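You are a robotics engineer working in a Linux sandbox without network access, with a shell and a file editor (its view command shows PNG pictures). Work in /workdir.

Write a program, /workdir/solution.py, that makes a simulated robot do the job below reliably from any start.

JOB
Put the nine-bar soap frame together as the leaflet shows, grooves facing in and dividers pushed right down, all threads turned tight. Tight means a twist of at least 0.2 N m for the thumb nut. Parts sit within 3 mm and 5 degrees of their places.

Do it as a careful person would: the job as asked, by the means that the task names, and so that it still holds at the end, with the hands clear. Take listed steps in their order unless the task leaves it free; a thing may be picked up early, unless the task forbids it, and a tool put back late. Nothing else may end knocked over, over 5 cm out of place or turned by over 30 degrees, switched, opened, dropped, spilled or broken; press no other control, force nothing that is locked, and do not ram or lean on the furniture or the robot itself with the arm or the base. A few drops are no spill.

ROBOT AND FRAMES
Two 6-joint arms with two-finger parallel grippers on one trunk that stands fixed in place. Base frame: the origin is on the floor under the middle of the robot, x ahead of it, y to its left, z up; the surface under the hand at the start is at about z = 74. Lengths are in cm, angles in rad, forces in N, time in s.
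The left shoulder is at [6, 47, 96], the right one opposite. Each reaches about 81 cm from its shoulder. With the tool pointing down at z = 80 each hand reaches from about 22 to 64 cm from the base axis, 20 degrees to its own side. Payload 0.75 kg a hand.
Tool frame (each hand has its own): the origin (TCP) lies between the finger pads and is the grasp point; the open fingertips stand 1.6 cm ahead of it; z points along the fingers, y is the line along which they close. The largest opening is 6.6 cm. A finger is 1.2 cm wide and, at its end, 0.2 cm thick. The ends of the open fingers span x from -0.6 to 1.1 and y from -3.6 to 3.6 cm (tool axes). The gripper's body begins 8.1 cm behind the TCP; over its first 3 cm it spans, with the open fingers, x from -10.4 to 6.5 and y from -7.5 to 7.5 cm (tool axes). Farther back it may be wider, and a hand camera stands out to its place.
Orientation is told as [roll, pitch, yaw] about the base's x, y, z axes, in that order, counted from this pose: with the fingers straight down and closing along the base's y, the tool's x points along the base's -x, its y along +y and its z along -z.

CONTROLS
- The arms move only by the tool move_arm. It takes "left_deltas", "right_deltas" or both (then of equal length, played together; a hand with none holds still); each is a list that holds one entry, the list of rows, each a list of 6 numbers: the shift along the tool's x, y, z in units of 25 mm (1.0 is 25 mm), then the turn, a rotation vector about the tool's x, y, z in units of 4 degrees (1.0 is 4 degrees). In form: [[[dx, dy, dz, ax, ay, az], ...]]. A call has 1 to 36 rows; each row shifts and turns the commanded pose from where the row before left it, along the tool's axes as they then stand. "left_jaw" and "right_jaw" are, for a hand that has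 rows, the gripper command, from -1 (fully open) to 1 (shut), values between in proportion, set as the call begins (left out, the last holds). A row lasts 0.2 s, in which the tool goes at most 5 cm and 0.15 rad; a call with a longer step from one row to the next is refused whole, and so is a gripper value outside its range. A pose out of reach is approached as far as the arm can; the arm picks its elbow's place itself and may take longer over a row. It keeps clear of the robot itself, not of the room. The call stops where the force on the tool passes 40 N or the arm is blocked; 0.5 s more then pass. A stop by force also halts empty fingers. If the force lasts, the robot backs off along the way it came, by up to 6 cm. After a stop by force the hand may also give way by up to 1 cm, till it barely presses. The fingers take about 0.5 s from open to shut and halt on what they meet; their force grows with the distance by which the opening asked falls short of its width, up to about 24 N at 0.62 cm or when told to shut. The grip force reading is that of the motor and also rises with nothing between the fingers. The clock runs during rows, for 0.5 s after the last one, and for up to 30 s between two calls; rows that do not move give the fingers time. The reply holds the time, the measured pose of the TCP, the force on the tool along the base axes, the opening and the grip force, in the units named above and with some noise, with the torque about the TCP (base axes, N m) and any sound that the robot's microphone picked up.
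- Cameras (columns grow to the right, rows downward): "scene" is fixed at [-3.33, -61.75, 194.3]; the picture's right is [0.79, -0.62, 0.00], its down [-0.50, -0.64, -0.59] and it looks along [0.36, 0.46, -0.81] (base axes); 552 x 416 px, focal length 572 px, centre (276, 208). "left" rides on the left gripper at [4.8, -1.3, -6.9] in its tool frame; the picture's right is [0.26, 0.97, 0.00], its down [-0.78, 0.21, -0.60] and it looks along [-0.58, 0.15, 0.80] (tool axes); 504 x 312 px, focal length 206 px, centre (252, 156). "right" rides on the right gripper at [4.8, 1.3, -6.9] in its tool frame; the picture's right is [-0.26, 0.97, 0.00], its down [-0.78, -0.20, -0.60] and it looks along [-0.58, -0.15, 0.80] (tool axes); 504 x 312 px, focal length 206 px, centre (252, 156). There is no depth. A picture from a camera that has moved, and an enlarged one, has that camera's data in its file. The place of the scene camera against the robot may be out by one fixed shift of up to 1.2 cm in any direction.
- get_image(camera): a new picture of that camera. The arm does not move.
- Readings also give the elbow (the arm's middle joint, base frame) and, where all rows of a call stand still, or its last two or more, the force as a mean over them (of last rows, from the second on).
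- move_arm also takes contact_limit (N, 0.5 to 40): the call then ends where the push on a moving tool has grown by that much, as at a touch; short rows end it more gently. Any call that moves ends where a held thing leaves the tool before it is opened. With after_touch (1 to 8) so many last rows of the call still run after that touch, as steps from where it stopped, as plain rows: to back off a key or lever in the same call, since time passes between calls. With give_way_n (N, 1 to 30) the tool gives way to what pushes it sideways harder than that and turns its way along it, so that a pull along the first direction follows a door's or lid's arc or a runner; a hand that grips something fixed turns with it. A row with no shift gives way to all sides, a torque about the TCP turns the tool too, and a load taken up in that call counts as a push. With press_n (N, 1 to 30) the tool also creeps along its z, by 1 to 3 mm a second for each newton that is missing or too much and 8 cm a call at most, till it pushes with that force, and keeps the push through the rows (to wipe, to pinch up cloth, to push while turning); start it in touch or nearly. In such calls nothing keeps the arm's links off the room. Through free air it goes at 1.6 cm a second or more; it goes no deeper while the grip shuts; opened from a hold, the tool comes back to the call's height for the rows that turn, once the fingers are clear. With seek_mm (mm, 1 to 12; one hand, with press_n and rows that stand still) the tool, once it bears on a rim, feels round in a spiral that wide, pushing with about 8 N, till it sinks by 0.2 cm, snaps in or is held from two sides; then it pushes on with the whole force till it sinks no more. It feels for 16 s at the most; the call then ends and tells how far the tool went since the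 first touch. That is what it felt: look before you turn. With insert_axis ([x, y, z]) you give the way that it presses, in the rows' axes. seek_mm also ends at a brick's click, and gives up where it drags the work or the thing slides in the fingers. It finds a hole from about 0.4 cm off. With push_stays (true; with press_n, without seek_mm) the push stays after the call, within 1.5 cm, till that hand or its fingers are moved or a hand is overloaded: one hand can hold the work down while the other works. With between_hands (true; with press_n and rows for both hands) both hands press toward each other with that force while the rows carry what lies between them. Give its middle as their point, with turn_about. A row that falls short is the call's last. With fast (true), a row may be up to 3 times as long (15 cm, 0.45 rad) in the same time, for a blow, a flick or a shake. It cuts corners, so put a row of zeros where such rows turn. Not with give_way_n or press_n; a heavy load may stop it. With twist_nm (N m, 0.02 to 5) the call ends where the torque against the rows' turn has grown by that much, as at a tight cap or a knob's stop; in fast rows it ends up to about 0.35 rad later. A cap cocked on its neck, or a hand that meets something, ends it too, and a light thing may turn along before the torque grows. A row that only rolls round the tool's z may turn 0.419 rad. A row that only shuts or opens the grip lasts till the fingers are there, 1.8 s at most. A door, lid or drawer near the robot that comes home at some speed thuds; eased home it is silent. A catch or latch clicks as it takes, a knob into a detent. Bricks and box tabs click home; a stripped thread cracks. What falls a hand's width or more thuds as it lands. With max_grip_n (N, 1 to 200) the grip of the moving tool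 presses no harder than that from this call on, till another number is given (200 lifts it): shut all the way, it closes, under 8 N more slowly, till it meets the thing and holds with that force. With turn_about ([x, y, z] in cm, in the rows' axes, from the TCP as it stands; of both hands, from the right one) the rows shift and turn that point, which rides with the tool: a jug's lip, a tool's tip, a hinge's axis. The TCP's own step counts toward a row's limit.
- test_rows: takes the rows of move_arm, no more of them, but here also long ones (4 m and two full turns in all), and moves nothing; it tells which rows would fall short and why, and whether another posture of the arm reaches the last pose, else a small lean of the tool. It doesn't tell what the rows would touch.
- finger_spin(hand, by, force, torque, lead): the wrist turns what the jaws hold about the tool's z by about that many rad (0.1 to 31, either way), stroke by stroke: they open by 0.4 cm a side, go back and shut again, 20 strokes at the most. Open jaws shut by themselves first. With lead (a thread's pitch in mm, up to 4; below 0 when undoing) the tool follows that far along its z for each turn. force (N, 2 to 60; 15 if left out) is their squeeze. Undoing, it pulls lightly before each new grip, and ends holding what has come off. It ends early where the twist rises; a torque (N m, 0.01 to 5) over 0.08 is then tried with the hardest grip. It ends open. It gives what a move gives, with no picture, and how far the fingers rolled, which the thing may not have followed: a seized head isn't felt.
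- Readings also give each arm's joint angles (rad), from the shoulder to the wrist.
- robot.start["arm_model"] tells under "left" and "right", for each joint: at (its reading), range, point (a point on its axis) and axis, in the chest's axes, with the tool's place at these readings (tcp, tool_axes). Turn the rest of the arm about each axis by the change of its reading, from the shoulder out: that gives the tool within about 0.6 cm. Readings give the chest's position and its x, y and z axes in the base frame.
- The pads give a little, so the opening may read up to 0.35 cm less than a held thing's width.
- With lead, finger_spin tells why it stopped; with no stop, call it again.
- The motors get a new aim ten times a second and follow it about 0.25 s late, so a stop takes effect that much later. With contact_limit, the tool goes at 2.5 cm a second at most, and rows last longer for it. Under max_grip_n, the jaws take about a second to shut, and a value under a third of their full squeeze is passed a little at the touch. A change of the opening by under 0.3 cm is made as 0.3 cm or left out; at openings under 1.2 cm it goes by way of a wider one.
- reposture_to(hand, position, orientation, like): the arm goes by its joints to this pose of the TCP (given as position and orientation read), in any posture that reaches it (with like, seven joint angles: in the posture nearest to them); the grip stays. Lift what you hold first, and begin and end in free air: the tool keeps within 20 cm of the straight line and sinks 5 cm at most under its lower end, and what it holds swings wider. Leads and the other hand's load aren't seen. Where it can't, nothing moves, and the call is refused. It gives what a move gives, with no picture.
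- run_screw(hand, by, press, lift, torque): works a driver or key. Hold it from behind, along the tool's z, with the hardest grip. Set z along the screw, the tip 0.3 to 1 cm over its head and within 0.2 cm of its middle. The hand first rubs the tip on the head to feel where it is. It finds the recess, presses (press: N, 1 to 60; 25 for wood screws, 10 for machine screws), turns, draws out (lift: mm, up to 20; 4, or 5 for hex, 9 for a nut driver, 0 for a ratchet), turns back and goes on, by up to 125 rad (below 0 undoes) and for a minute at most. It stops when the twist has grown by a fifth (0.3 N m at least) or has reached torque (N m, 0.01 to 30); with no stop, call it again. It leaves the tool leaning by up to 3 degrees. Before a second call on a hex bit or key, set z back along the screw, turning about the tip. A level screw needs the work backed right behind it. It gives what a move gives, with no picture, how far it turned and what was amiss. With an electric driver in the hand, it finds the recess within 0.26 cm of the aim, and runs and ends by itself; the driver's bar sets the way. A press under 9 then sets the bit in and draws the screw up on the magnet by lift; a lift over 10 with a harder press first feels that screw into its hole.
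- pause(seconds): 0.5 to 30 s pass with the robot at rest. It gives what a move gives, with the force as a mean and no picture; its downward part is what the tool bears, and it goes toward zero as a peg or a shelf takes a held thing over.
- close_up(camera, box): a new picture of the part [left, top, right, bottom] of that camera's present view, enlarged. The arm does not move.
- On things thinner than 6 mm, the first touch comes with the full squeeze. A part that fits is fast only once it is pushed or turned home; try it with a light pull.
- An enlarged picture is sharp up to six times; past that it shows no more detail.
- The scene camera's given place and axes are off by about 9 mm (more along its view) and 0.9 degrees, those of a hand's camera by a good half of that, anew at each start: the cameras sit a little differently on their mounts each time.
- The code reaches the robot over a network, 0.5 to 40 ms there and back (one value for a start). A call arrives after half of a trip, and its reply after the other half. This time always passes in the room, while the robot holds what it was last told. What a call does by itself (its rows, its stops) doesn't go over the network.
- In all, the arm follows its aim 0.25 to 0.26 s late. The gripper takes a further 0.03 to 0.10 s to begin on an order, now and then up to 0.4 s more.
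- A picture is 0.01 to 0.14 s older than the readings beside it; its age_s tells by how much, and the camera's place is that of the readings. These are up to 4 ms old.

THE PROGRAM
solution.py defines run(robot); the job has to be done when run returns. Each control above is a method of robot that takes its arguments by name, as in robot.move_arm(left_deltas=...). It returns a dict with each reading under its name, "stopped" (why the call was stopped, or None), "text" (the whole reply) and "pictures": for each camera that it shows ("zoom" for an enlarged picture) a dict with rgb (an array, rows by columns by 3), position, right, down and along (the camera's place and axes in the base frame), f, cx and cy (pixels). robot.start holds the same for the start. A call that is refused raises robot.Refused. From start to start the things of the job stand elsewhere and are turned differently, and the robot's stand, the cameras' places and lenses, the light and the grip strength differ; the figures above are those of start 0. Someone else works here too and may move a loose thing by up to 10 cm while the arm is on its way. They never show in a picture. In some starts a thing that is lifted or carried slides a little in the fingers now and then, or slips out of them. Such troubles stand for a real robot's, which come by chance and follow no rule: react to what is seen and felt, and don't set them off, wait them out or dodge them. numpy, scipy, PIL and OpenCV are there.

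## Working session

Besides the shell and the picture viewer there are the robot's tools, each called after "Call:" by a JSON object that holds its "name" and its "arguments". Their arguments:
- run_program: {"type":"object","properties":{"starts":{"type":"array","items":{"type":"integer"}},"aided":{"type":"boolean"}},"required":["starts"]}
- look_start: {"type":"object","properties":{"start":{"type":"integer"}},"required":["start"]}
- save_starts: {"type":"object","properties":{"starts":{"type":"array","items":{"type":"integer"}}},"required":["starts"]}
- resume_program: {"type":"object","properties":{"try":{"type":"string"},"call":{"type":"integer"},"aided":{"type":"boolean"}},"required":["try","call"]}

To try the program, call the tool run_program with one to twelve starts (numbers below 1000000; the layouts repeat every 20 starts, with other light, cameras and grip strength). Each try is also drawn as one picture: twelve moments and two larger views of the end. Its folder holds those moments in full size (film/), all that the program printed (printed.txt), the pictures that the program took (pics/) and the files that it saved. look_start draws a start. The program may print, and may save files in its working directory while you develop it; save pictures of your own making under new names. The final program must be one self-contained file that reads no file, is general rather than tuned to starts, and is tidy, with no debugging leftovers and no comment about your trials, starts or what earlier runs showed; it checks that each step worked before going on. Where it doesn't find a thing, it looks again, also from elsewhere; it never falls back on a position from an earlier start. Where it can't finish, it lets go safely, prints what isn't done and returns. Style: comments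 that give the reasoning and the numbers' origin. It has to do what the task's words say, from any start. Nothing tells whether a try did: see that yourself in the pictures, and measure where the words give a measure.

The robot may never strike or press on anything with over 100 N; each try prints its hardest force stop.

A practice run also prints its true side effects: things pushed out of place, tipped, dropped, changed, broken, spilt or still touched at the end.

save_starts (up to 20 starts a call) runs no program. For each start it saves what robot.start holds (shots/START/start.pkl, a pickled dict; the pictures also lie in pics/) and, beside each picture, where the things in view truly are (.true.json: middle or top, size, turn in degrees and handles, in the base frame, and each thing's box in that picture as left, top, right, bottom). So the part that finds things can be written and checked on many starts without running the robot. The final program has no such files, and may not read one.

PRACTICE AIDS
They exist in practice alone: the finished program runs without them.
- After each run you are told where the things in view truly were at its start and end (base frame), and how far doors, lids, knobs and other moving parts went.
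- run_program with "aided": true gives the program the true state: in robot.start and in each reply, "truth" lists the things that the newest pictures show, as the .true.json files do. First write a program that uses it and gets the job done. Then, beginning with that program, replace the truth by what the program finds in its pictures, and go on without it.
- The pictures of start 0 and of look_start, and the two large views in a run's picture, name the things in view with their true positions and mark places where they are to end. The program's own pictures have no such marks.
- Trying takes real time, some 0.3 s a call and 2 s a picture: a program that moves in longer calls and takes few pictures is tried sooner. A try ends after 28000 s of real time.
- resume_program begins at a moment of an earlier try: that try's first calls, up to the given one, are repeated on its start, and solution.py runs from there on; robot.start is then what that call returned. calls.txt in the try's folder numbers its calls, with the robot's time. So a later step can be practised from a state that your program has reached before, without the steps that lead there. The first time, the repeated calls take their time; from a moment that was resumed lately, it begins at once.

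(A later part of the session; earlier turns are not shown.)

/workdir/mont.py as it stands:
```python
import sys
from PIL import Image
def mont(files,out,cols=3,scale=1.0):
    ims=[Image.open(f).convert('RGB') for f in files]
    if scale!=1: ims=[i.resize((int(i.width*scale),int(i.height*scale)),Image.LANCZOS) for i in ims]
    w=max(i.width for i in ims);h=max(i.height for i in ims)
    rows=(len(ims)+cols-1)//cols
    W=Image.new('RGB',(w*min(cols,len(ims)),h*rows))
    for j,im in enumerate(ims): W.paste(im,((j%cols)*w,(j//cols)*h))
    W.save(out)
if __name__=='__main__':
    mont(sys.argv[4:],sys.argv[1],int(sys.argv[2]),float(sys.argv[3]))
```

```bash
cd /workdir && cat src/f_find.py src/g_grasp.py
```

```text
# ---------------------------------------------------------------------------------------------
# Finding things: their colour tells where to try, their edges decide
# ---------------------------------------------------------------------------------------------

STOCK = {'base': 1, 'long rack': 1, 'short rack': 1, 'side': 2, 'end': 2, 'long divider': 2, 'cross divider': 2,
         'bar': 2, 'nut': 4}
PLATES = ('side', 'end', 'long divider', 'cross divider')
# The racks' slots, across the rack, with what they are made for.
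SLOTS = {'long rack': (('long divider', -2.0), ('long divider', 1.6), ('side', 5.6), ('side', 10.0)),
         'short rack': (('cross divider', -2.0), ('cross divider', 1.6), ('end', 5.6), ('end', 10.0))}
RACK_BOARD = 0.8
HALF_TURN = flat(0, 0, 0, np.pi)
ARMS_REACH = np.array([(15.0, -75.0), (80.0, 75.0)])    # the part of the table worth searching


def rolled(kind, roll):
    """The pose of a thing that is rolled about its length and has its middle at the origin."""
    return pose(rotation=turn(X * roll)) @ pose(-SHAPES[kind].middle)


def middle_height(kind, roll):
    return -apply(rolled(kind, roll), SHAPES[kind].points)[:, 2].min()


class Finder(Cell):
    def __init__(self, robot):
        super().__init__(robot)
        self.front = None

    def all_of(self, *kinds):
        return [body for body in self.things if body.kind in kinds]

    def add(self, body, doubts, frame=None):
        self.things.append(body)
        self.belief.reset(body, doubts, frame)

    def drop(self, body):
        for thing in self.things:
            if thing.parent is body:
                thing.hand_to(body.parent)
        self.things.remove(body)
        self.belief.forget(body)

    def chart(self, view):
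        """For every second pixel: where it meets the known scene, what that is, and its look against the table's."""
        pixels = np.stack(np.meshgrid(*(np.arange(4.0, n - 4, 2) for n in view.size)), -1)
        depth, tint, _ = view.cast(pixels.reshape(-1, 2), self.scene)
        points = apply(view.camera.T, view.rays(pixels) * depth.reshape(*pixels.shape[:2], 1))
        tint = tint.reshape(pixels.shape[:2])
        looks = sample(view.looks(1.5), pixels)
        searched = np.all((points[..., :2] > ARMS_REACH[0]) & (points[..., :2] < ARMS_REACH[1]), axis=-1) & (tint < FINGER)
        woody = searched & (norm((looks - LOOKS[TABLE]) / LOOK_SPREAD, axis=-1) < 2.2)
        if woody.sum() > 200:
            looks += LOOKS[TABLE] - np.median(looks[woody], axis=0)
        return points, np.where(searched, tint, HIDDEN), looks

    def spots(self, view, kind, height, level=None):
        """Where the middle of a thing could be, going by pixels of its colour that nothing known explains."""
        points, tint, looks = self.chart(view)
        own = SHAPES[kind].solids[0].tint
        misfit = [np.min([norm((looks - LOOKS[t] - shade * UPRIGHT_SHADE) / LOOK_SPREAD, axis=-1)
                          for shade in (0, 0.5, 1)], axis=0) for t in range(BLACK + 1)]
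        mask = (misfit[own] < 3.0) & (misfit[own] < np.minimum(misfit[TABLE], misfit[RACK]))
        if own == BLACK:
            mask = looks[..., 0] < LOOKS[BLACK, 0] + 0.25
        # A patch much broader than the thing is something else, such as the floor.
        eye = view.camera.at
        broad = 0.5 * view.f * norm(SHAPES[kind].size[1:]) / norm(points - eye, axis=-1)
        inward = cv2.distanceTransform(mask.astype(np.uint8), cv2.DIST_L2, 3)
        apart = cv2.distanceTransform((inward < broad).astype(np.uint8), cv2.DIST_L2, 3)
        mask &= (apart > 1.5 * broad) & (tint != HIDDEN) & (misfit[own] < np.choose(np.minimum(tint, BLACK), misfit))
        if kind == 'base':
            mask &= inward > 0.05 * broad
        points = points[mask]
        rise = height + (0 if level is None else level - points[:, 2:])
        return points + (eye - points) * rise / (eye[2] - points[:, 2:])

    def guesses(self, view, spots, members, period):
        """The best few (score, pose) of a group of things, tried at each spot in every direction."""
        carrier = Body('carrier')
        bodies = [Body(kind, T, carrier) for kind, T in members]
        length = max(body.shape.size[0] for body in bodies)
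        found = []
        cells = np.floor(spots / (*[min(2 * length, 12.0)] * 2, 1.5))
        for cell in np.unique(cells, axis=0):
            near = spots[(cells == cell).all(1)]
            if len(near) < 4:
                continue
            middle = np.median(near, axis=0)
            pixel = norm(middle - view.camera.at) / view.f
            pitch = max(1.5 * pixel, length / 40)
            near = near[np.unique(np.round(near[:, :2] / pitch), axis=0, return_index=True)[1]]
            turns = np.arange(-15 * DEG, 15 * DEG, 2 * pitch / length)
            for yaw in np.arange(0, period - 0.01, 30 * DEG):
                carrier.local = flat(*middle, yaw)
                steps = np.zeros((len(near), len(turns), 6))
                steps[..., :3], steps[..., 5] = apply(inverse(carrier.T), near)[:, None], turns
                steps = steps.reshape(-1, 6)
                merits, count = step_merits(view, bodies, self.scene + bodies, carrier, steps, pitch / pixel)
                # Few marks fit anywhere by chance, so each score is thinned by some that count as misses.
                found += distinct([(merits[k] / (count + 8), carrier.local @ step_pose(steps[k]))
                                   for k in np.argsort(-merits)[:40]], 0.3, length)[:2]
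        return found

    def tally(self, views, bodies):
        """For each picture, how many marks of the bodies fit and how many there are."""
        rows = np.zeros((len(views), 2))
        for row, view in zip(rows, views):
            with self.posed(view.stance):
                marks = Marks(view, bodies, self.scene)
                if marks.count:
                    marks.search(3 * marks.errors() + 2)
                    row[:] = marks.hits().sum(), marks.count
        return rows.T

    def try_out(self, views, group, doubts, frame=None):
        """Fits new bodies to the pictures and takes them out again. Gives their share of fitting marks, and the state."""
        before = self.belief.saved()
        for body, own in zip(group, doubts):
            self.add(body, own, frame)
        for view in views:
            with self.posed(view.stance):
                state = self.belief.saved()
                support = np.array(list(self.belief.update(view, group, self.scene).values()) or [(0, 1)])
                if np.average(support[:, 0], weights=support[:, 1]) < 0.4:
                    self.belief.restore(state)
        hits, count = self.tally(views, group)
        share = hits.sum() / (count.sum() + 10)
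        others = [body for body in self.things if body not in group]
        if np.sum((hits > 0.5 * count) & (hits >= 6)) < min(len(views), 2) or gap(group, others, True, 0.0) < -0.45:
            share = 0.0
        if self.verbose: print('   ', group[0].kind, hits, count, round(share, 2), group[0].middle, group[0].T[:3, 2], yaw_of(group[0].T) / DEG)
        state = self.belief.saved()
        for body in group[::-1]:
            self.things.remove(body)
            self.belief.forget(body)
        self.belief.restore(before)
        return share, group, state

    def adopt(self, group, state):
        for body in group:
            self.add(body, doubt(1, 1))
        self.belief.restore(state)

    def find_fixture(self, views, kind):
        """Looks for the base, or for a rack with the plates in it; the cameras may still be degrees off."""
        plates = [(plate, flat(0, y, RACK_BOARD) @ HALF_TURN) for plate, y in SLOTS.get(kind, ())]
        key, centre = (plates[0][0], apply(plates[0][1], SHAPES[plates[0][0]].middle)) if plates else (kind, 1.9 * Z)
        members = [(name, pose(-centre) @ T) for name, T in [(kind, np.eye(4))] + plates]
        doubts = [doubt((2.5, 2.5, 0.01), (0.02, 0.02, 5.0))] + [doubt((0.15, 0.05, 0.02), (1.0, 0.05, 0.3))] * len(plates)
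        for view in views:
            with self.posed(view.stance):
                spots = self.spots(view, key, centre[2], TABLE_Z)
                guesses = self.guesses(view, spots, members, 2 * np.pi if plates else np.pi)
            for score, T in distinct(guesses, 0.3, 0)[:2]:
                fixture = Body(kind, T @ members[0][1])
                group = [fixture] + [Body(name, U, fixture) for name, U in plates]
                share, group, state = self.try_out(self.best_views(views, fixture, view), group, doubts)
                if share > FITTING:
                    return self.adopt(group, state)

    def best_views(self, views, body, first=None):
        """The few pictures that show most of a body."""
        self.things.append(body)
        count = self.tally(views, [body])[1] + [1000 * (view is first) for view in views]
        self.things.remove(body)
        return [views[k] for k in np.argsort(-count)[:4] if count[k] >= 6]

    def how_it_lies(self, views, kind, middle):
        """Tries the ways that a part can lie about a level frame at its middle; the plainest that fits well is taken."""
        if kind == 'nut':
            ways = [(yaw, roll) for roll, count in ((45, 4), (90, 2)) for yaw in np.arange(count) * 90]
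        else:
            ways = [(0, roll) for roll in ((30, 150, 90, 60, 120) if kind == 'bar' else (90, -90, 45, -45, 180))]
        trials = []
        for yaw, roll in [(0, 0), (0, 0)] + ways:
            tilts = (12 if kind == 'bar' else 20, 20 if kind == 'nut' else 4) if trials else (1.0, 0.3)
            body = Body(kind, middle @ flat(0, 0, 0, yaw * DEG) @ rolled(kind, roll * DEG))
            share, *found = self.try_out(views, [body], [doubt(0.7, (*tilts, 3))], body.T @ pose(body.shape.middle, turn(-X * roll * DEG)))
            trials.append((share - 0.07 * bool(trials), *found))
            if share > 0.78:
                break
        return max(trials, key=lambda trial: trial[0])

    def polish(self, views, body, carrier):
        """Slides a guess along its length and along the first picture's line of sight, to where all pictures agree."""
        length = body.shape.size[0]
        with self.posed(views[0].stance):
            ray = unit(apply(inverse(carrier.T), views[0].camera.at))
        for slide in (0.45 * length, 0.08 * length):
            steps = grid((slide, 0.5), (0.3, 0.3), (1.2, 0.4), 0, 0, (0.5 / length, 0.5 / length))
            steps[:, :3] = steps[:, :3] * (1, 1, 0) + steps[:, 2:3] * ray
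            merits, count = 0, 15
            for view in views:
                with self.posed(view.stance):
                    own, n = step_merits(view, [body], self.scene + [body], carrier, steps, 2.0)
                merits, count = merits + own, count + n
            carrier.local = carrier.local @ step_pose(steps[merits.argmax()])
        return merits.max() / count

    def find_parts(self, views, kind):
        """Looks for the missing parts of one kind, however they lie. Each has to fit in two pictures or more."""
        guesses, polished = [], []
        length = SHAPES[kind].size[0]
        for view, roll in itertools.product(views, (0, 90 * DEG) if kind in PLATES else (0,)):
            with self.posed(view.stance):
                spots = self.spots(view, kind, middle_height(kind, roll))
                found = self.guesses(view, spots, [(kind, rolled(kind, roll))], 0.1 if kind == 'nut' else np.pi)
            guesses += [(score, T, view, roll) for score, T in found]
        for _, T, view, roll in distinct(guesses, 0.3, length)[:12]:
            carrier = Body('carrier', T)
            body = Body(kind, rolled(kind, roll), carrier)
            showing = self.best_views(views, body, view)
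            if len(showing) > 1:
                polished.append((self.polish(showing, body, carrier), carrier.T, showing))
        for score, T, showing in distinct(polished, 0.33, length)[:STOCK[kind] + 2]:
            if self.verbose: print('  guess', kind, round(score, 2), T[:3, 3])
            if len(self.all_of(kind)) < STOCK[kind] and gap([Body(kind, T @ rolled(kind, 0))], self.all_of(kind), enough=0.0) > -0.3:
                share, *found = self.how_it_lies(showing, kind, T)
                if share > 0.5:
                    self.adopt(*found)

    def find_front(self, views):
        """The x of the table's front edge before the base: the line with wood behind it and dark before it."""
        base, = self.all_of('base')
        xs, slants, ys = np.arange(12.0, base.at[0] - 8, 0.25), np.arange(-8, 9) * DEG, np.arange(-30.0, 31)
        x, slant, y = np.meshgrid(xs, slants, ys, indexing='ij')
        line = np.stack([x + slant * y, y + base.at[1], TABLE_Z + 0 * x], -1).reshape(-1, len(ys), 3)
        votes = np.zeros(len(line))
        for view in views:
            with self.posed(view.stance):
                pixels = [view.project(line + X * side) for side in (0.6, -0.6)]
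            behind, before = (look_of(sample(view.rgb, own)) for own in pixels)
            woody = norm(((behind - LOOKS[TABLE]) / LOOK_SPREAD), axis=-1) < 3
            votes += np.sum(np.clip(behind[..., 0] - before[..., 0], 0, 0.5) * woody * view.inside(pixels[0]) * view.inside(pixels[1]), axis=1)
        self.front = x.reshape(len(line), -1)[votes.argmax(), 0]
        if self.verbose: print('front', self.front, votes.max(), slant.reshape(len(line), -1)[votes.argmax(), 0] / DEG)

    def take_stock(self, views):
        """Finds what is missing in these pictures."""
        for kind in ('base', 'short rack', 'long rack'):
            if not self.all_of(kind):
                self.find_fixture(views, kind)
                for view in views if self.all_of(kind) else ():
                    with self.posed(view.stance):
                        self.fit(view)
        for kind in PLATES + ('bar', 'nut'):
            if len(self.all_of(kind)) < STOCK[kind]:
                self.find_parts(views, kind)


def distinct(guesses, least, length):
    """The (score, pose, ...) entries over a score, best first, without those that lie on a better one."""
    kept, extent = [], np.array([max(length / 3, 1.5), 1.5, 3.0])
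    for guess in sorted(guesses, key=lambda guess: -guess[0]):
        if guess[0] > least and all(norm((guess[1][:3, 3] - other[1][:3, 3]) @ other[1][:3, :3] / extent) > 1 for other in kept):
            kept.append(guess)
    return kept


# ---------------------------------------------------------------------------------------------
# Grips, and the places where the parts belong
# ---------------------------------------------------------------------------------------------

TIP = 1.55          # the fingertips, where the V-shaped fingers bear, lie this far ahead of the TCP
TIP_X = 0.35        # and the middle of their edge this far toward the camera

# Seats in the base's frame. Each wall's grooves (its +y) face the middle.
SEATS = {
    'side': [flat(0, -8.05, 1.6), flat(0, 8.05, 1.6, np.pi)],
    'end': [flat(10.45, 0, 1.6, np.pi / 2), flat(-10.45, 0, 1.6, -np.pi / 2)],
    'long divider': [flat(0, y, 1.88) for y in span(2.55)],
    'cross divider': [flat(x, 0, 1.88, np.pi / 2) for x in span(3.35)],
    'bar': [flat(0, y, 6.2) for y in span(8.05)],
    'nut': [flat(x, y, 7.4) for x in span(11.8) for y in span(8.05)]}


# How far over its seat a part's foot meets the posts, grooves or studs that guide it.
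ENTRY = {'side': 4.6, 'end': 4.6, 'long divider': 4.32, 'cross divider': 4.32, 'bar': 2.6, 'nut': 1.4}
# Where a part can stand on the frame, as it is by then, to be passed from one arm to the other.
RELAYS = {'side': [flat(0, y, 1.88) for y in (0, 3, -3)],
          'end': [flat(0, y, 1.88, yaw * DEG) for yaw in (0, 40, -40) for y in ((0,) if yaw else (0, 3, -3))],
          'bar': [flat(0, y, 6.2) for y in (0, 3, -3)],
          'nut': [flat(x, y, 7.4) for x in (0, 4, -4, 7, -7) for y in span(8.05)]}


def alike(kind, T):
    """The poses in which a part looks and works the same as in this one, without turning it over."""
    count = {'side': 1, 'end': 1, 'nut': 12}.get(kind, 2)
    return [T @ flat(0, 0, 0, 2 * np.pi * k / count) for k in range(count)]


class Grip:
    """A way to hold a part: the hand's pose in the part's frame, the width held, and how awkward it is."""

    def __init__(self, tip, toward, closing, lean, width, cost):
        axes = np.array([np.cross(closing, toward), closing, toward]).T @ turn(Y * lean)
        # Leaning lowers one corner of the fingertips' edge, which is 1.2 cm wide.
        self.T = pose(tip - 0.6 * abs(np.sin(lean)) * toward - axes @ (TIP_X, 0, TIP), axes)
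        self.toward, self.width, self.cost = toward, width, cost + (lean / (15 * DEG)) ** 2
        self.opening = min(width + 1.4, WIDEST)

    def backed(self, by):
        """The hand's pose so many cm short of the grip."""
        return shifted(self.T, -by * self.toward)


def make_grips(kind):
    length, thick, tall = SHAPES[kind].size
    leans = np.array([0, 8, -8, 16, -16, 23, -23, 30, -30]) * DEG
    grips = []
    if kind == 'nut':
        for angle, lean in itertools.product(np.arange(15, 360, 30) * DEG, np.r_[leans, np.array([40, -40, 50, -50]) * DEG]):
            grips.append(Grip(0.45 * Z, -Z, turn(Z * angle) @ Y, lean, 2.6, 0))
    elif kind == 'base':
        for sx, sy, flip, lean in itertools.product((1, -1), (1, -1), (1, -1), leans):
            grips += [Grip(np.array([9.6 * sx, 9.01 * sy, 4.5]), -Z, flip * Y, lean, 0.68, 0.5),
                      Grip(np.array([11.8 * sx, 7.1 * sy, 4.5]), -Z, flip * X, lean, 1.41, 0)]
    else:
        offsets = [s for s in np.arange(-9, 10) if abs(s) < length / 2 - 1.8]
        for s, lean, flip in itertools.product(offsets, leans, (1, -1)):
            # Far from the middle, the part's weight turns it between the fingertips.
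            grips.append(Grip(np.array([s, 0, 0.25 if kind == 'bar' else tall - 1.9]), -Z, flip * Y, lean, thick, (s / 3.0) ** 2))
    return sorted(grips, key=lambda grip: grip.cost)


GRIPS = {kind: make_grips(kind) for kind in (*SEATS, 'base')}
```

```bash
cd /workdir && cat src/h_hands.py devhook.py
```

```text
# ---------------------------------------------------------------------------------------------
# Handling: choosing grips, taking parts, setting them down
# ---------------------------------------------------------------------------------------------

NUDGED = doubt((0.12, 0.12, 0.02), (0.2, 0.1, 0.5))     # a thing at rest may have been brushed against
SHOVED = doubt((0.8, 0.8, 0.05), (1.0, 0.3, 4.0))
IN_HAND = doubt((0.04, 0.02, 0.04), (1.5, 1.0, 0.5))    # about the fingertips; a plate rocks between them
SLID = doubt((0.5, 0.05, 0.5), (4.0, 8.0, 2.0))


def fingertips(arm):
    return arm.hand.T @ pose((TIP_X, 0, TIP))


def level_frame(body):
    return flat(*body.middle, yaw_of(body.T))


def strain(arm, T):
    """How badly a hand pose suits the arm: 0 well within reach, infinite out of it."""
    q = arm.joints_for(T)
    return np.inf if arm.margin(q) < 0.06 else (max(0.95 - q[2], 0) / 0.2) ** 2 + 0.03 * q[5] ** 2


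class Hands(Finder):
    def sighted(self, camera, body, slacks, frame, points=None):
        """Whether a picture shows a body, which may have moved by each of the slacks in turn; None if out of view."""
        view = self.picture(camera, points)
        for slack in slacks if view else ():
            before = self.belief.saved()
            self.belief.loosen(body, slack, frame=frame)
            verdict = self.fit(view, [body]).get(body)
            if verdict is not False:
                return verdict
            self.belief.restore(before)
        return False if view else None

    def is_free(self, arm, part, T, grip, holding):
        """Whether the hand can come to this grip on a part that is at T, and leave it, without touching anything."""
        others = [body for body in self.obstacles if body is not part and body not in self.other(arm).bodies]
        poses = T @ grip.T, T @ grip.backed(2.5)
        return all(arm.gap_at(arm.joints_for(U), others, grip.opening, loaded=False) > (0.1 if holding else 0.15) for U in poses)

    def grips_at(self, arm, part, T):
        """The cost of each of a part's grips that the arm can reach with the part at T."""
        costs = {}
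        for grip in GRIPS[part.kind]:
            U = T @ grip.T
            cost = strain(arm, U) if U[2, 2] < -0.5 else np.inf
            if cost < np.inf:
                cost += 0.3 * strain(arm, shifted(U, 5 * Z))
            if cost < np.inf:
                costs[grip] = cost
        return costs

    def cheapest(self, part, starts, goals, arms):
        """The best (cost, arm, grip, start, goal) to bring a part from one of the starts to one of the goals."""
        options = []
        for arm in arms:
            ends = [(U, self.grips_at(arm, part, U)) for goal in goals for U in alike(part.kind, goal)]
            for T in starts:
                for grip, cost in self.grips_at(arm, part, T).items():
                    options += [(grip.cost + cost + costs[grip], arm, grip, T, U) for U, costs in ends if grip in costs]
        known = {}
        for option in sorted(options, key=lambda option: option[0]):
            _, arm, grip, T, U = option
            for pose_ in (T, U):
                key = arm, grip, id(pose_)
                if key not in known:
                    known[key] = self.is_free(arm, part, pose_, grip, pose_ is U)
                if not known[key]:
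                    break
            else:
                return option
        return (np.inf,)

    def faces_right_way(self, part, view):
        """Whether a wall's grooves are on the side where its model has them; if not, the model is turned round."""
        T, scores = part.T, []
        for U in (T @ HALF_TURN, T):
            part.put(U)
            hits, count = self.tally([view], [part])
            scores.append(hits[0] - 0.5 * count[0])
        self.note('grooves', scores)
        if scores[0] > scores[1] + 3:
            part.put(T @ HALF_TURN)
            self.belief.reset(part, NUDGED)
        return scores[0] <= scores[1] + 3

    def reach_for(self, arm, part, grip):
        """Brings the open fingers round a part, looking at it twice on the way."""
        self.travel(arm, arm.within_reach(part.T @ grip.backed(6.5)), {arm: WIDEST})
        for height in (3.2, 3.0):
            if not self.sighted(arm.camera, part, (NUDGED, SHOVED), level_frame(part)):
                raise Lost(part)
            if not self.is_free(arm, part, part.T, grip, True) or strain(arm, part.T @ grip.T) == np.inf:
                raise Trouble(f'the {part.kind} lies otherwise than it seemed from afar')
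            if height > 3.0 and part.kind in ('side', 'end') and not self.faces_right_way(part, self.picture(arm.camera)):
                raise Trouble(f'the {part.kind} has its grooves on the other side')
            self.line(arm, part.T @ grip.backed(height), widths={arm: WIDEST if height > 3.0 else grip.opening})
        self.settle(arm, part.T @ grip.backed(3.0), 0.12)
        self.line(arm, part.T @ grip.T, 1.0)
        self.settle(arm, part.T @ grip.T, 0.06)

    def shut_on(self, arm, part, grip):
        self.grip(arm, 0.0)
        self.note('shut', part.kind, arm.width, show(inverse(part.T @ grip.T) @ arm.hand.T))
        if not -0.25 < arm.width - grip.width < 0.3 or arm.width < 0.1:
            raise Trouble(f'the fingers shut to {arm.width:.1f} cm on the {part.kind}, which is {grip.width:.1f} cm thick')

    def take_hold(self, arm, part, grip):
        """From now on the part rides with the hand. The fingers have centred it and turned it square to them."""
        miss = step_between(part.T @ grip.T @ pose((TIP_X, 0, TIP)), fingertips(arm)) * (1, 0, 1, 0, 1, 0)
        part.parent, arm.held, arm.hold = arm.hand, part, arm.width
        part.local = inverse(grip.T @ pose((TIP_X, 0, TIP)) @ step_pose(miss) @ pose((-TIP_X, 0, -TIP)))
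        self.belief.reset(part, doubt((0.1, 0.04, 0.1), (2.0, 1.5, 1.0)), fingertips(arm))

    def pick(self, arm, part, grip):
        self.reach_for(arm, part, grip)
        self.shut_on(arm, part, grip)
        height = 6.0 if part.parent is self.base else 3.5
        self.take_hold(arm, part, grip)
        self.line(arm, arm.within_reach(shifted(arm.hand.T, height * Z)), 1.0)
        self.check_hold(arm)

    def check_hold(self, arm):
        if arm.width < arm.hold - 0.15:
            raise Lost(arm.held)

    def let_go(self, arm, opening, parent):
        """Opens the fingers and lifts the hand clear."""
        part = arm.held
        self.grip(arm, opening)
        if part:
            part.hand_to(parent)
            arm.held = None
        self.line(arm, arm.within_reach(shifted(arm.hand.T, 3.0 * Z)), 1.0)
        self.line(arm, arm.within_reach(shifted(arm.hand.T, 4.0 * Z)), widths={arm: WIDEST})

    def stand_by(self, arm, points, working):
        """Places an arm's camera where it sees these points past the other arm, which is to work at the given poses."""
        other, target = self.other(arm), points.mean(0)
        ghosts = []
        for T in working:
            with self.posed([(other, other.joints_for(T), other.width)]):
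                ghosts += [Body(body.kind, body.T) for body in other.bodies]
        lens = copy.copy(self.lenses[arm.camera])

        def worth(T):
            lens.camera = Body('camera', T @ arm.camera.local)
            depth = apply(inverse(lens.camera.T), points)[:, 2]
            pixels = lens.project(points)
            own = [Body(finger.kind, T @ finger.local) for finger in arm.fingers]
            shown = lens.cast(pixels, ghosts[:len(other.bodies)] + own)[0] > depth
            return np.mean(shown & lens.inside(pixels)) - depth.mean() / 100

        straight = np.arctan2(*(target - arm.mount.at)[1::-1])
        options = [(worth(arm.hand.T) + 0.12, None)] if arm.gap_at(arm.q, ghosts, table=False) > 3.0 else []
        for off, (distance, dip) in itertools.product((0, 0.5, -0.5, 1.0, -1.0), ((30, 40), (40, 38))):
            T = self.vantage(arm, target, distance, [sight(straight + off, dip * DEG)], ghosts)
            if T is not None:
                options.append((worth(T), T))
        if not options:
            return self.park(arm)
        score, T = max(options, key=lambda option: option[0])
        self.note('stand by', arm.name, round(score, 2), T is not None)
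        if T is not None:
            self.travel(arm, T, {arm: WIDEST})

    def measure(self, arm, around, slacks=(IN_HAND, SLID)):
        """Finds where the held part is against what is near it, with all three cameras. Gives how many saw it."""
        part = arm.held
        self.check_hold(arm)
        points = np.vstack([part.corners, around])
        ahead = points[apply(inverse(arm.hand.T), points)[:, 0] > -2.0]
        seen = []
        for camera, own in ((self.other(arm).camera, points), (self.scene_camera, points), (arm.camera, ahead)):
            seen.append(self.sighted(camera, part, (0 * slacks[0], *slacks[1:]) if any(seen) else slacks, fingertips(arm), own))
        self.note('measured', seen)
        return sum(map(bool, seen))

    def carried_to(self, arm, T):
        """The hand's pose that brings the held part's foot to T. How the part rocks between the fingers is left alone."""
        local = arm.held.local
        closing = local[1, :3] * np.sign(local[1, 1])
        rocked = np.arctan2(closing[2], closing[1]) * (arm.held.kind in PLATES and abs(closing[1]) > 0.9)
        return T @ inverse(local @ pose(rotation=turn(X * rocked)))

    def put_down(self, arm, grip, T, parent):
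        """Stands the held part on a level spot."""
        part = arm.held
        self.travel(arm, arm.within_reach(self.carried_to(arm, shifted(T, 3.0 * Z))))
        self.measure(arm, apply(T, part.shape.corners))
        self.line(arm, self.carried_to(arm, shifted(T, 0.8 * Z)), 1.0)
        self.settle(arm, self.carried_to(arm, shifted(T, 0.8 * Z)), 0.08)
        self.line(arm, self.carried_to(arm, shifted(T, -0.25 * Z)), 0.5)
        self.check_hold(arm)
        self.let_go(arm, grip.opening, parent)
        part.put(T)
        self.belief.reset(part, doubt((0.25, 0.25, 0.03), (0.5, 0.3, 2.0)), level_frame(part))
        if not self.sighted(arm.camera, part, (NUDGED, SHOVED), level_frame(part)):
            raise Lost(part)


# ---- development only ----
import pickle, time, os, base64, zlib, traceback
T0=time.time();NCALL=[0]
np.set_printoptions(suppress=True,linewidth=200,precision=2)
def overlay(view,bodies,scene):
    im=cv2.resize(np.clip(view.rgb,0,255).astype(np.uint8),None,fx=2,fy=2,interpolation=cv2.INTER_CUBIC)
    m=Marks(view,bodies,scene,spacing=5) if bodies else None
    if m and m.count:
        m.search(np.maximum(3,3*m.errors()))
        for p,a in zip(m.origin,m.hits()):
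            cv2.circle(im,tuple(int(round(v*8)) for v in (p+.5)*2-.5),9,(0,255,0) if a else (255,0,255),-1,cv2.LINE_AA,3)
    return im
_call=Cell.call
TRUTH={}
def call(self,control,**k):
    NCALL[0]+=1;r=_call(self,control,**k);self.last={**getattr(self,'last',{}),**{a:b for a,b in r.items() if a!='pictures'}}
    if r.get('stopped'): say('stopped:',r['stopped'])
    for line in r.get('text','').split('\n'):
        if 'sound' in line.lower() or 'heard' in line.lower(): say('TEXT',line[:200])
    return r
Cell.call=call
LOGF=open('log.txt','w')
def say(*a): print(f'[{NCALL[0]} {time.time()-T0:.0f}s]',*a,file=LOGF,flush=True)
Cell.note=lambda self,*a:say(*a)
Cell.verbose=False
_fit=Cell.fit
def fit(self,view,subjects=()):
    r=_fit(self,view,subjects)
    im=overlay(view,self.things,self.scene)
    cv2.putText(im,f'{NCALL[0]} {self.cameras[view.camera]} '+' '.join(f'{b.kind}:{int(v)}' for b,v in r.items()),(5,22),0,.8,(255,255,0),2)
    cv2.imwrite(f'o{NCALL[0]:04d}.jpg',im[...,::-1],[1,80])
    return r
Cell.fit=fit
KIND={'frame base':'base','frame side':'side','frame end':'end','long divider':'long divider','cross divider':'cross divider','clamp bar':'bar','thumb nut':'nut'}
def truth_list(r):
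    t=r.get('truth') or []
    return t['things'] if isinstance(t,dict) else t
def truth_near(c,part):
    ts=[t for t in truth_list(c.last) if KIND.get(t['name'])==part.kind]
    if not ts: return ''
    t=min(ts,key=lambda t:norm(part.middle-t['centre']));return f"TRUE {t['centre']} y{t['yaw']} t{t['tilt']}"
def show(T):
    s=step_between(np.eye(4),T);return f'{s[:3]} {s[3:]/DEG}'
Body.__repr__=lambda b:b.kind
def _flat(o,memo):
    if id(o) in memo: return ('ref',memo[id(o)])
    if isinstance(o,Shape): return ('shape',[k for k,v in SHAPES.items() if v is o][0])
    if type(o).__name__ in('Body','Linkage','Arm','Belief','View','Job','Grip'):
        memo[id(o)]=len(memo);i=memo[id(o)]
        return ('obj',type(o).__name__,i,[(k,_flat(v,memo)) for k,v in o.__dict__.items() if k not in('robot','rgb','blurred','last')])
    if isinstance(o,(list,tuple)): return (type(o).__name__,[_flat(v,memo) for v in o])
    if isinstance(o,dict): return ('dict',[(_flat(k,memo),_flat(v,memo)) for k,v in o.items()])
    return ('raw',o)
def _build(t,memo):
    if t[0]=='ref': return memo[t[1]]
    if t[0]=='shape': return SHAPES[t[1]]
    if t[0]=='obj':
        o=memo[t[2]]=object.__new__(globals()[t[1]])
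        for k,v in t[3]: o.__dict__[k]=_build(v,memo)
        return o
    if t[0] in('list','tuple'): return {'list':list,'tuple':tuple}[t[0]](_build(v,memo) for v in t[1])
    if t[0]=='dict': return {_build(k,memo):_build(v,memo) for k,v in t[1]}
    return t[1]
def checkpoint(self):
    open(f'ck{NCALL[0]:04d}.bin','wb').write(zlib.compress(pickle.dumps((NCALL[0],_flat(self,{})))));say('checkpoint t',self.last.get('t'))
Job.checkpoint=checkpoint
def load_job(data,robot):
    NCALL[0],t=pickle.loads(zlib.decompress(data));job=_build(t,{});job.robot=robot;return job
RESUME=None
def run(robot):
    try:
        if RESUME: job=load_job(base64.b64decode(RESUME),robot)
        else:
            job=Job(robot);job.survey();say('found',{k:n-len(job.all_of(k)) for k,n in STOCK.items() if n!=len(job.all_of(k))},job.front);job.checkpoint()
        (globals().get('experiment') or Job.work)(job)
    except Exception:
        say(traceback.format_exc()[-900:])
    say('end');print(open('log.txt').read()[-150:])
```

```bash
cd /workdir && cat src/i_job.py; cat ov.py
```

```text
# ---------------------------------------------------------------------------------------------
# The job
# ---------------------------------------------------------------------------------------------

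ORDER = ('side', 'end', 'long divider', 'cross divider', 'bar', 'nut')
OVERHANG = 1.5      # the base's plate may stand this far over the table's edge; its studs then don't
# Survey of each side: aimed at (x, y) on the table from this azimuth, dip and distance.
SURVEY = ((42, 42, 0.0, 70, 36), (46, 25, -0.5, 62, 36), (42, 0, -0.9, 55, 38), (40, 30, -2.2, 70, 34))


class Job(Hands):
    def __init__(self, robot):
        super().__init__(robot)
        self.seated = {kind: [None] * len(SEATS[kind]) for kind in ORDER}
        self.tight = []

    @property
    def base(self):
        return self.all_of('base')[0]

    def loose(self, *kinds):
        return [part for part in self.all_of(*kinds) if part not in self.seated[part.kind]]

    def view_from(self, arm, target, azimuth, dip, distance):
        T = self.vantage(arm, target, distance, [sight(azimuth + off, dip * DEG) for off in (0, 0.3, -0.3, 0.6, -0.6)])
        if T is None:
            return []
        self.travel(arm, T, {arm: WIDEST})
        return [self.picture(arm.camera)]

    def survey(self):
        views = [self.picture(arm.camera) for arm in self.arms]
        for k, (x, y, azimuth, dip, distance) in enumerate(SURVEY):
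            for arm in self.arms:
                views += self.view_from(arm, np.array([x, arm.side * y, TABLE_Z]), arm.side * azimuth, dip, distance)
            if k in (0, len(SURVEY) - 1):
                views.insert(0, self.picture(self.scene_camera))
        self.take_stock(views)
        self.find_front(views)
        # The leaflet stands behind the racks. Nothing has to be done there, so the arms simply keep out.
        racks = self.all_of('long rack', 'short rack')
        behind = self.front + 41.0
        self.keep_off = [Body('leaflet', flat(behind, np.mean([rack.at[1] for rack in racks]), TABLE_Z))]

    def relocate(self, part):
        """Looks for a part that isn't where it was, from close by and from several sides."""
        near, kind = part.middle * (1, 1, 0) + (TABLE_Z + 1) * Z, part.kind
        self.drop(part)
        views = []
        arms = sorted(self.arms, key=lambda arm: norm(arm.mount.at - near))
        for arm, offs, distance in ((arms[0], (0.0, 1.2, -1.2), 27), (arms[1], (0.0,), 38), (arms[0], (2.4, -2.4), 33)):
            straight = np.arctan2(*(near - arm.mount.at)[1::-1])
            for off in offs:
                views += self.view_from(arm, near, straight + off, 65 if arm is arms[0] else 45, distance)
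            views.append(self.picture(self.scene_camera, near + 16 * np.array([X, Y, -X, -Y])))
            for view in views[-len(offs) - 1:]:
                with self.posed(view.stance):
                    self.fit(view)
            self.find_parts(views, kind)
            if len(self.all_of(kind)) == STOCK[kind]:
                return

    def way_of_base(self, T):
        """Stand-ins for the base along its straight way to a pose."""
        start = self.base.T
        turning = wrap(yaw_of(T) - yaw_of(start))
        return [Body('base', flat(*(start[:3, 3] + share * (T[:3, 3] - start[:3, 3])), yaw_of(start) + share * turning))
                for share in np.linspace(0, 1, int(norm(T[:3, 3] - start[:3, 3]) / 1.5) + 2)[1:]]

    def remoteness(self, T):
        """How far the base's worst stud is beyond easy reach from above, and how far the base is off the middle."""
        studs = np.array([(T @ seat)[:2, 3] for seat in SEATS['nut']])
        worst = np.min([norm(studs - arm.mount.at[:2], axis=1) for arm in self.arms], axis=0).max()
        return max(worst - 56.0, 0) + 0.25 * abs(T[1, 3] + 1.5)

    def place_for_base(self):
        """The best place at the table's front to which the base can slide, and the loose parts in its way."""
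        base, square = self.base, yaw_of(self.base.T) - wrap(yaw_of(self.base.T), np.pi / 2)
        fixed = self.all_of('long rack', 'short rack')
        room = min(gap([base], fixed) - 0.2, 0.9)
        places = []
        for y, off in itertools.product(base.at[1] + np.arange(-10, 11), np.array([0, 5, -5, 10, -10]) * DEG):
            T = flat(0, y, TABLE_Z, square + off)
            T = shifted(T, (self.front - OVERHANG - apply(T, base.shape.corners)[:, 0].min()) * X)
            places.append((self.remoteness(T) + 4 * abs(off), T))
        best = self.remoteness(base.T) - 2.5, None, []
        for cost, T in sorted(places, key=lambda place: place[0]):
            if cost < best[0] and gap([Body('base', T)], fixed) > room and gap(self.way_of_base(T), fixed) > room:
                in_way = [part for part in self.loose(*ORDER) if gap(self.way_of_base(T), [part], enough=1.5) < 1.2]
                cost += sum(0.5 if part.kind == 'nut' else 1.5 for part in in_way)
                best = min(best, (cost, T, in_way), key=lambda entry: entry[0])
        return best[1:]

    def free_spots(self, part, keep_clear):
        """Level places where a part can wait, nearest first: in the racks if it is made for them, or on the table."""
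        spots = []
        for rack in self.all_of('long rack', 'short rack'):
            if part.kind == 'bar' and rack.kind == 'long rack':
                spots += [rack.T @ flat(0, y, 1.6) for y in (-10.2, -6.2)]
            if part.kind == 'nut':
                spots += [rack.T @ flat(x, -9.0, RACK_BOARD) for x in np.arange(-7.0, 8.0, 3.5)]
            for y, yaw in itertools.product(np.arange(-12.0, 22.0, 3.0), (np.pi / 2,)):
                spots.append(flat(self.front + 3.5, rack.at[1] + np.sign(rack.at[1] - self.base.at[1]) * y, TABLE_Z, yaw))
        others = [body for body in self.things if body is not part and 'rack' not in body.kind] + keep_clear
        racks = self.all_of('long rack', 'short rack')
        spots = [T for T in spots if gap([Body(part.kind, T)], others) > (2.0 if part.kind == 'nut' else 1.5)
                 and gap([Body(part.kind, shifted(T, 0.15 * Z))], racks) > (0.1 if T[2, 3] > TABLE_Z + 0.4 else 1.0)]
        return spots

    def stow(self, part, keep_clear):
        spots = self.free_spots(part, keep_clear)
        # A nut that the left arm can reach is best left on its side, as most nuts lie on the right.
        for own in ([T for T in spots if T[1, 3] > self.base.at[1]], spots):
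            cost, *plan = self.cheapest(part, [part.T], sorted(own, key=lambda T: norm(T[:3, 3] - part.at))[:4], self.arms)
            if cost < (4.0 if own is not spots else np.inf):
                arm, grip, _, goal = plan
                self.pick(arm, part, grip)
                return self.put_down(arm, grip, goal, None)
        raise Trouble(f'no hand can take the {part.kind} out of the way of the base')

    def pull_base(self, goal):
        """Both hands take a corner post each and slide the base to the goal."""
        base, grips = self.base, {}
        for arm in self.arms:
            there = self.grips_at(arm, base, goal)
            options = [(grip.cost + cost + there[grip] + 0.1 * ((base.T @ grip.T)[:3, 3] @ (1, -arm.side, 0)), grip)
                       for grip, cost in self.grips_at(arm, base, base.T).items() if grip in there]
            grips[arm] = [option for option in sorted(options, key=lambda option: option[0])[:24]
                          if all(self.is_free(arm, base, T, option[1], False) for T in (base.T, goal))]
        left, right = self.arms
        for pair in sorted(itertools.product(grips[left], grips[right]), key=lambda pair: pair[0][0] + pair[1][0]):
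            hands = [Body('hand', grip.T) for _, grip in pair]
            if gap(hands[:1], hands[1:]) > 1.0:
                grips = {arm: grip for arm, (_, grip) in zip(self.arms, pair)}
                break
        else:
            raise Trouble('the hands cannot both reach the posts of the base')
        for arm, grip in grips.items():
            T = base.T @ grip.backed(5.0)
            path = self.clear_way(arm, T, self.obstacles)
            if arm is right and not path:
                self.park(arm)
                path = self.clear_way(arm, T, self.obstacles)
            if arm is left:
                self.travel(arm, T, {arm: WIDEST})
            elif path:
                self.follow({arm: path}, {arm: WIDEST})
            else:
                raise Trouble('the right arm has no clear way to the base')
            if not self.sighted(arm.camera, base, (NUDGED, SHOVED), level_frame(base)):
                raise Lost(base)
        for arm, grip in grips.items():
            self.line(arm, base.T @ grip.backed(3.0), widths={arm: grip.opening + 0.6})
            self.settle(arm, base.T @ grip.backed(3.0), 0.12)
        self.follow({arm: arm.path_to(base.T @ grip.T, 1.0) for arm, grip in grips.items()})
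        for arm, grip in grips.items():
            self.settle(arm, base.T @ grip.T, 0.1)
            self.shut_on(arm, base, grip)
        holds = {arm: inverse(base.T) @ arm.hand.T for arm in self.arms}
        ends = np.array([hold[:3, 3] for hold in holds.values()])
        # The arms give some 2 cm under the pull, so their aims go on beyond the goal by what is still missing.
        aimed, missing = np.r_[base.at[:2], yaw_of(base.T)], np.ones(3)
        for _ in range(5):
            missing = np.r_[(goal[:3, 3] - base.at)[:2], wrap(yaw_of(goal) - yaw_of(base.T))]
            self.note('pull', missing, [arm.width for arm in self.arms])
            if norm(missing * (1, 1, 15)) < 0.6:
                break
            way = [flat(x, y, TABLE_Z, yaw) for x, y, yaw in aimed + np.outer(eased(int(norm(missing * (1, 1, 15))) + 4), missing)]
            stopped = self.play({arm: [arm.joints_for(T @ holds[arm]) for T in way] for arm in self.arms}, rest=2)
            aimed = aimed + missing
            a, b = left.hand.at - right.hand.at, ends[0] - ends[1]
            T = flat(0, 0, TABLE_Z, np.arctan2(a[1], a[0]) - np.arctan2(b[1], b[0]))
            base.put(shifted(T, ((left.hand.at + right.hand.at) / 2 - apply(T, ends.mean(0))) * (1, 1, 0)))
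            if stopped or norm(aimed[:2] - base.at[:2]) > 7.0:
                break
        self.play({arm: list(np.linspace(arm.aim, arm.q, 4)) for arm in self.arms})
        self.play({arm: [] for arm in self.arms}, {arm: grip.opening + 0.6 for arm, grip in grips.items()}, rest=3)
        self.follow({arm: arm.path_to(shifted(arm.hand.T, 6.0 * Z), 1.0) for arm in self.arms})
        self.play({arm: [] for arm in self.arms}, {arm: WIDEST for arm in self.arms}, rest=2)
        self.belief.reset(base, doubt((0.5, 0.5, 0.01), (0.02, 0.02, 2.0)))
        if not any([self.sighted(camera, base, (NUDGED, SHOVED), level_frame(base)) for camera in self.cameras]):
            raise Lost(base)
        self.note('base at', base.at, yaw_of(base.T) / DEG)

    def off_seat(self, part, seat):
        """How far each end of a part's foot is from its place, in the seat's axes."""
        ends = np.array([X, -X]) * (part.shape.size[0] / 2 if part.kind != 'nut' else 0)
        return apply(inverse(self.base.T @ seat) @ part.T, ends) - ends

    def insert(self, arm, grip, seat):
        """Lines the held part up over its seat by sight, and lowers it into its guides."""
        part, base = arm.held, self.base
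        entry = ENTRY[part.kind]

        def over(height):
            return self.carried_to(arm, base.T @ pose(height * Z) @ seat)

        around = apply(base.T @ seat, part.shape.corners + np.sign(part.shape.corners) * (1.5, 1.0, 0))
        guides = apply(base.T @ pose(entry * Z) @ seat, part.shape.corners)
        self.stand_by(self.other(arm), guides, [over(entry + 0.7), over(entry + 3.0), over(0)])
        self.travel(arm, arm.within_reach(over(entry + 3.0)))
        for attempt in range(4):
            self.belief.loosen(base, NUDGED * (1, 1, 0, 0, 0, 0.5))
            for _ in range(5):
                if not self.measure(arm, around):
                    raise Lost(part)
                miss = self.off_seat(part, seat)
                self.note('over', part.kind, miss.ravel())
                if np.abs(miss[:, :2]).max() < 0.07 and np.abs(miss[:, 2] - entry - 0.7).max() < 0.4:
                    break
                self.line(arm, over(entry + 0.7), 1.0)
                self.settle(arm, over(entry + 0.7))
            first = max(entry - 1.2, 0.3)
            self.line(arm, over(first), 0.5)
            self.measure(arm, around, (IN_HAND * (3, 1, 3, 1, 3, 2), SLID))
            miss = self.off_seat(part, seat)
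            self.note('entered', miss.ravel())
            if miss[:, 2].max() < entry - 0.4 and np.abs(miss[:, :2]).max() < 0.25:
                break
            self.line(arm, shifted(arm.hand.T, (entry + 1.0 - miss[:, 2].min()) * Z), 1.0)
        else:
            raise Trouble(f'the {part.kind} does not go into its guides')
        if part.kind != 'nut':
            self.line(arm, over(-0.4), 0.7)
            self.note('down', self.off_seat(part, seat).ravel())

    def check_seat(self, arm, part, seat):
        seen = [self.sighted(camera, part, (0 * NUDGED, SHOVED), level_frame(part), None if camera is arm.camera else part.corners)
                for camera in (arm.camera, self.other(arm).camera, self.scene_camera)]
        self.note('seated', part.kind, seen, self.off_seat(part, seat).ravel(), truth_near(self, part))
        if not any(seen):
            raise Lost(part)

    def fit_next(self, kind):
        """Brings one more part of a kind to a free seat, or at least a step nearer to it."""
        base, parts = self.base, self.loose(kind)
        free = [k for k, part in enumerate(self.seated[kind]) if part is None]
        goals = [base.T @ SEATS[kind][k] for k in free]
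        plans = []
        for part in parts:
            plans.append((*self.cheapest(part, [part.T], goals, self.arms), part, True))
        if min(plan[0] for plan in plans) > 7.0 and kind in RELAYS:
            others = [body for body in self.things if body not in parts]
            for part, arm in itertools.product(parts, self.arms):
                onward = self.cheapest(part, [base.T @ T for T in RELAYS[kind]], goals, [self.other(arm)])
                if onward[0] < np.inf:
                    cost, *plan = self.cheapest(part, [part.T], [onward[3]], [arm])
                    plans.append((cost + onward[0] + 4.0, *plan, part, False))
        cost, *plan = min(plans, key=lambda plan: plan[0])
        if cost == np.inf:
            raise Trouble(f'no hand can bring a {kind} to its place')
        arm, grip, _, goal, part, direct = plan
        seat = inverse(base.T) @ goal
        self.note('plan', kind, arm.name, round(cost, 1), direct, show(grip.T))
        self.pick(arm, part, grip)
        if not direct:
            self.stand_by(self.other(arm), apply(goal, part.shape.corners), [goal @ grip.T, goal @ grip.backed(3.0)])
            return self.put_down(arm, grip, base.T @ seat, base)
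        self.insert(arm, grip, seat)
        self.let_go(arm, grip.opening, base)
        self.belief.reset(part, doubt((0.1, 0.1, 0.25), (1.5, 1.0, 0.4)))
        self.check_seat(arm, part, seat)
        self.seated[kind][min(free, key=lambda k: norm(SEATS[kind][k][:3, 3] - seat[:3, 3]))] = part

    def next_step(self):
        """Does the first thing that is still to be done; False when nothing is."""
        if not any(self.seated['side']):
            goal, in_way = self.place_for_base()
            self.note('base goal', goal is not None and show(goal), in_way)
            if in_way:
                self.stow(in_way[0], self.way_of_base(goal))
                return True
            if goal is not None:
                self.pull_base(goal)
                return True
        for kind in ORDER[:-1]:
            if None in self.seated[kind]:
                self.fit_next(kind)
                return True
        return False

    def recover(self, trouble):
        for arm in self.arms:
            if arm.held and not (isinstance(trouble, Lost) and trouble.part is arm.held):
                raise trouble
            if arm.held:
                arm.held.hand_to(None)
                arm.held = None
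            if arm.hand.at[2] < TABLE_Z + 12:
                self.let_go(arm, min(arm.width + 1.4, WIDEST), None)
        if isinstance(trouble, Lost):
            self.relocate(trouble.part)

    def work(self):
        for _ in range(5):
            try:
                while self.next_step():
                    self.checkpoint()
                return
            except Trouble as trouble:
                self.note('TROUBLE', trouble)
                self.recover(trouble)
import sys,glob
from mont import mont
run=sorted(glob.glob('runs/*'+sys.argv[1]+'*'))[-1];fs=sorted(glob.glob(run+'/o*.jpg'))
sel=[]
for a in sys.argv[4:]:
    lo,_,hi=a.partition('-');sel+=[f for f in fs if int(lo)<=int(f[-8:-4])<=int(hi or lo)]
print(run,[f[-8:-4] for f in sel]);mont(sel,'view/a.png',int(sys.argv[2]),float(sys.argv[3]))
```

```bash
cd /workdir && ls runs | tail -5; awk -F'[][ ]' '$2>=400' runs/019_start20/log.txt | cut -c1-200 | head -90
```

```text
018_start35
018_start37
018_start38
019_start20
019_start22
[413 277s] shut cross divider 0.18 [-0.1   0.03 -0.1 ] [-0.09 -0.12 -0.16]
[414 278s] stand by left 0.7 True
[419 283s] measured [np.True_, np.True_, None]
[419 283s] over cross divider [-0.07 -0.37  7.54 -0.07 -0.37  7.72]
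[428 288s] measured [np.True_, np.True_, None]
[428 288s] over cross divider [-0.17  0.03  4.76 -0.16  0.01  5.02]
[437 293s] measured [np.True_, np.True_, None]
[437 293s] over cross divider [ 0.13 -0.19  5.44  0.13 -0.25  5.36]
[443 296s] measured [np.True_, np.True_, None]
[443 296s] over cross divider [-0.01 -0.04  5.1  -0.01 -0.03  5.13]
[446 299s] measured [np.True_, np.False_, None]
[446 299s] entered [-0.13 -0.14  2.5  -0.13  0.03  2.74]
[447 301s] down [-0.03 -0.2   0.35 -0.03 -0.18  0.39]
[453 305s] seated cross divider [np.True_, np.True_, np.True_] [ 0.17 -0.09  0.4   0.17 -0.07  0.18] TRUE [36.8, -0.3, 78.1] y-90.0 t0
[453 305s] checkpoint t 705.7
[453 305s] plan cross divider right 1.1 True [-0.87  0.    3.97] [  0. 172.   0.]
[466 311s] shut cross divider 0.18 [ 0.03 -0.03 -0.04] [-0.05 -0.01 -0.07]
[467 312s] stand by left 0.7 True
[471 316s] measured [np.True_, None, None]
[471 316s] over cross divider [-0.2  -0.26  7.27 -0.2  -0.26  7.5 ]
[480 322s] measured [np.True_, None, None]
[480 322s] over cross divider [-0.05 -0.01  4.76 -0.05  0.08  4.89]
[486 327s] measured [np.True_, None, None]
[486 327s] over cross divider [ 0.04 -0.01  5.08  0.04 -0.01  5.07]
[489 330s] measured [np.True_, None, None]
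[489 330s] entered [ 0.29 -0.22  4.33  0.29 -0.23  4.04]
[492 333s] measured [np.True_, None, None]
[492 333s] over cross divider [ 0.17 -0.13  5.45  0.17 -0.13  5.21]
[501 339s] measured [np.True_, None, None]
[501 339s] over cross divider [ 0.03  0.01  5.07  0.03 -0.    5.04]
[504 342s] measured [np.True_, None, None]
[504 342s] entered [-0.14 -0.15  2.96 -0.14 -0.06  3.04]
[505 343s] down [-0.04 -0.17  0.11 -0.03 -0.07  0.13]
[511 347s] seated cross divider [np.False_, np.True_, None] [ 0.06 -0.06  0.26  0.06  0.01  0.32] TRUE [43.4, -0.4, 78.1] y-90.0 t0
[511 347s] checkpoint t 781.5
[511 348s] plan bar left 0.1 True [-0.35  0.    1.8 ] [180.   0.   0.]
[523 354s] shut bar 1.87 [ 0.02 -0.05 -0.01] [0.21 0.01 0.3 ]
[524 355s] stand by right 0.7 True
[529 360s] measured [None, None, None]
[529 360s] TROUBLE a bar is not where it was
[542 422s] plan bar left 0.1 True [-0.35  0.    1.8 ] [180.   0.   0.]
[550 430s] shut bar 1.87 [-0.04 -0.01  0.02] [-0.05 -0.1   0.2 ]
[551 431s] stand by right 0.7 True
[555 436s] measured [np.True_, None, None]
[555 436s] over bar [ 0.04 -0.04  5.37  0.04 -0.17  5.32]
[564 444s] measured [np.True_, None, None]
[564 444s] over bar [-0.16  0.12  3.73 -0.16  0.04  3.74]
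[573 452s] measured [np.True_, None, None]
[573 452s] over bar [-0.04  0.07  3.69 -0.04  0.07  3.73]
[578 457s] stopped: stopped in row 3 (left hand): the force on the tool passed its limit at 41 N (the readings are from after the stop); the commanded pose is now the measured one
[578 457s] TROUBLE the arm was stopped: stopped in row 3 (left hand): the force on the tool passed its limit at 41 N (the readings are from after the stop); the commanded pose is now the measured one
[578 457s] tion.py", line 1957, in recover
<run_path>.Trouble: the arm was stopped: stopped in row 3 (left hand): the force on the tool passed its limit at 41 N (the readings are from after the stop); the commanded pose is now the measured one
[578 457s] end
```

```bash
cd /workdir && tail -30 runs/019_start22/log.txt | cut -c1-200; python3 ov.py 019_start22 2 0.6 166-172
```

```text
[122 101s] grooves [np.float64(16.0), np.float64(28.5)]
[127 103s] shut side 1.02 [-0.03  0.04 -0.11] [ 0.    0.12 -0.06]
[128 104s] stand by right 0.7 True
[133 111s] measured [np.True_, np.False_, None]
[133 111s] over side [ 0.22 -0.27  7.43  0.22 -0.39  6.95]
[142 116s] measured [np.True_, np.True_, None]
[142 116s] over side [-0.02 -0.12  5.3  -0.01  0.15  5.57]
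[145 117s] measured [np.True_, np.True_, None]
[145 117s] over side [-0.01 -0.04  5.4  -0.01  0.02  5.44]
[148 119s] measured [np.True_, np.True_, None]
[148 119s] entered [ 0.01 -0.    3.59  0.01 -0.08  3.35]
[149 120s] down [-0.11 -0.07  0.09 -0.11 -0.09  0.24]
[155 123s] seated side [np.True_, np.True_, np.True_] [-0.08 -0.04  0.01 -0.08 -0.04  0.03] TRUE [45.5, -1.2, 77.9] y-90.0 t0
[155 123s] checkpoint t 265.9
[155 123s] plan end right 0.1 True [0.35 0.   4.25] [  0. 180.   0.]
[158 125s] grooves [np.float64(11.5), np.float64(24.0)]
[165 128s] shut end 0.99 [ 0.07  0.06 -0.07] [-0.19 -0.05 -0.1 ]
[166 129s] stand by left 0.71 True
[170 134s] measured [None, None, None]
[170 134s] TROUBLE a end is not where it was
[177 150s] plan end right 0.1 True [0.35 0.   4.25] [  0. 180.   0.]
[180 154s] grooves [np.float64(13.0), np.float64(32.5)]
[185 156s] shut end 0.99 [-0.04 -0.03 -0.19] [-0.01 -0.08  0.04]
[186 157s] stand by left 0.71 True
[190 163s] measured [None, None, None]
[190 163s] TROUBLE a end is not where it was
[197 176s] TROUBLE no hand can bring a end to its place
[197 177s] TROUBLE no hand can bring a end to its place
[197 178s] TROUBLE no hand can bring a end to its place
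[197 178s] end
runs/019_start22 ['0170']
```

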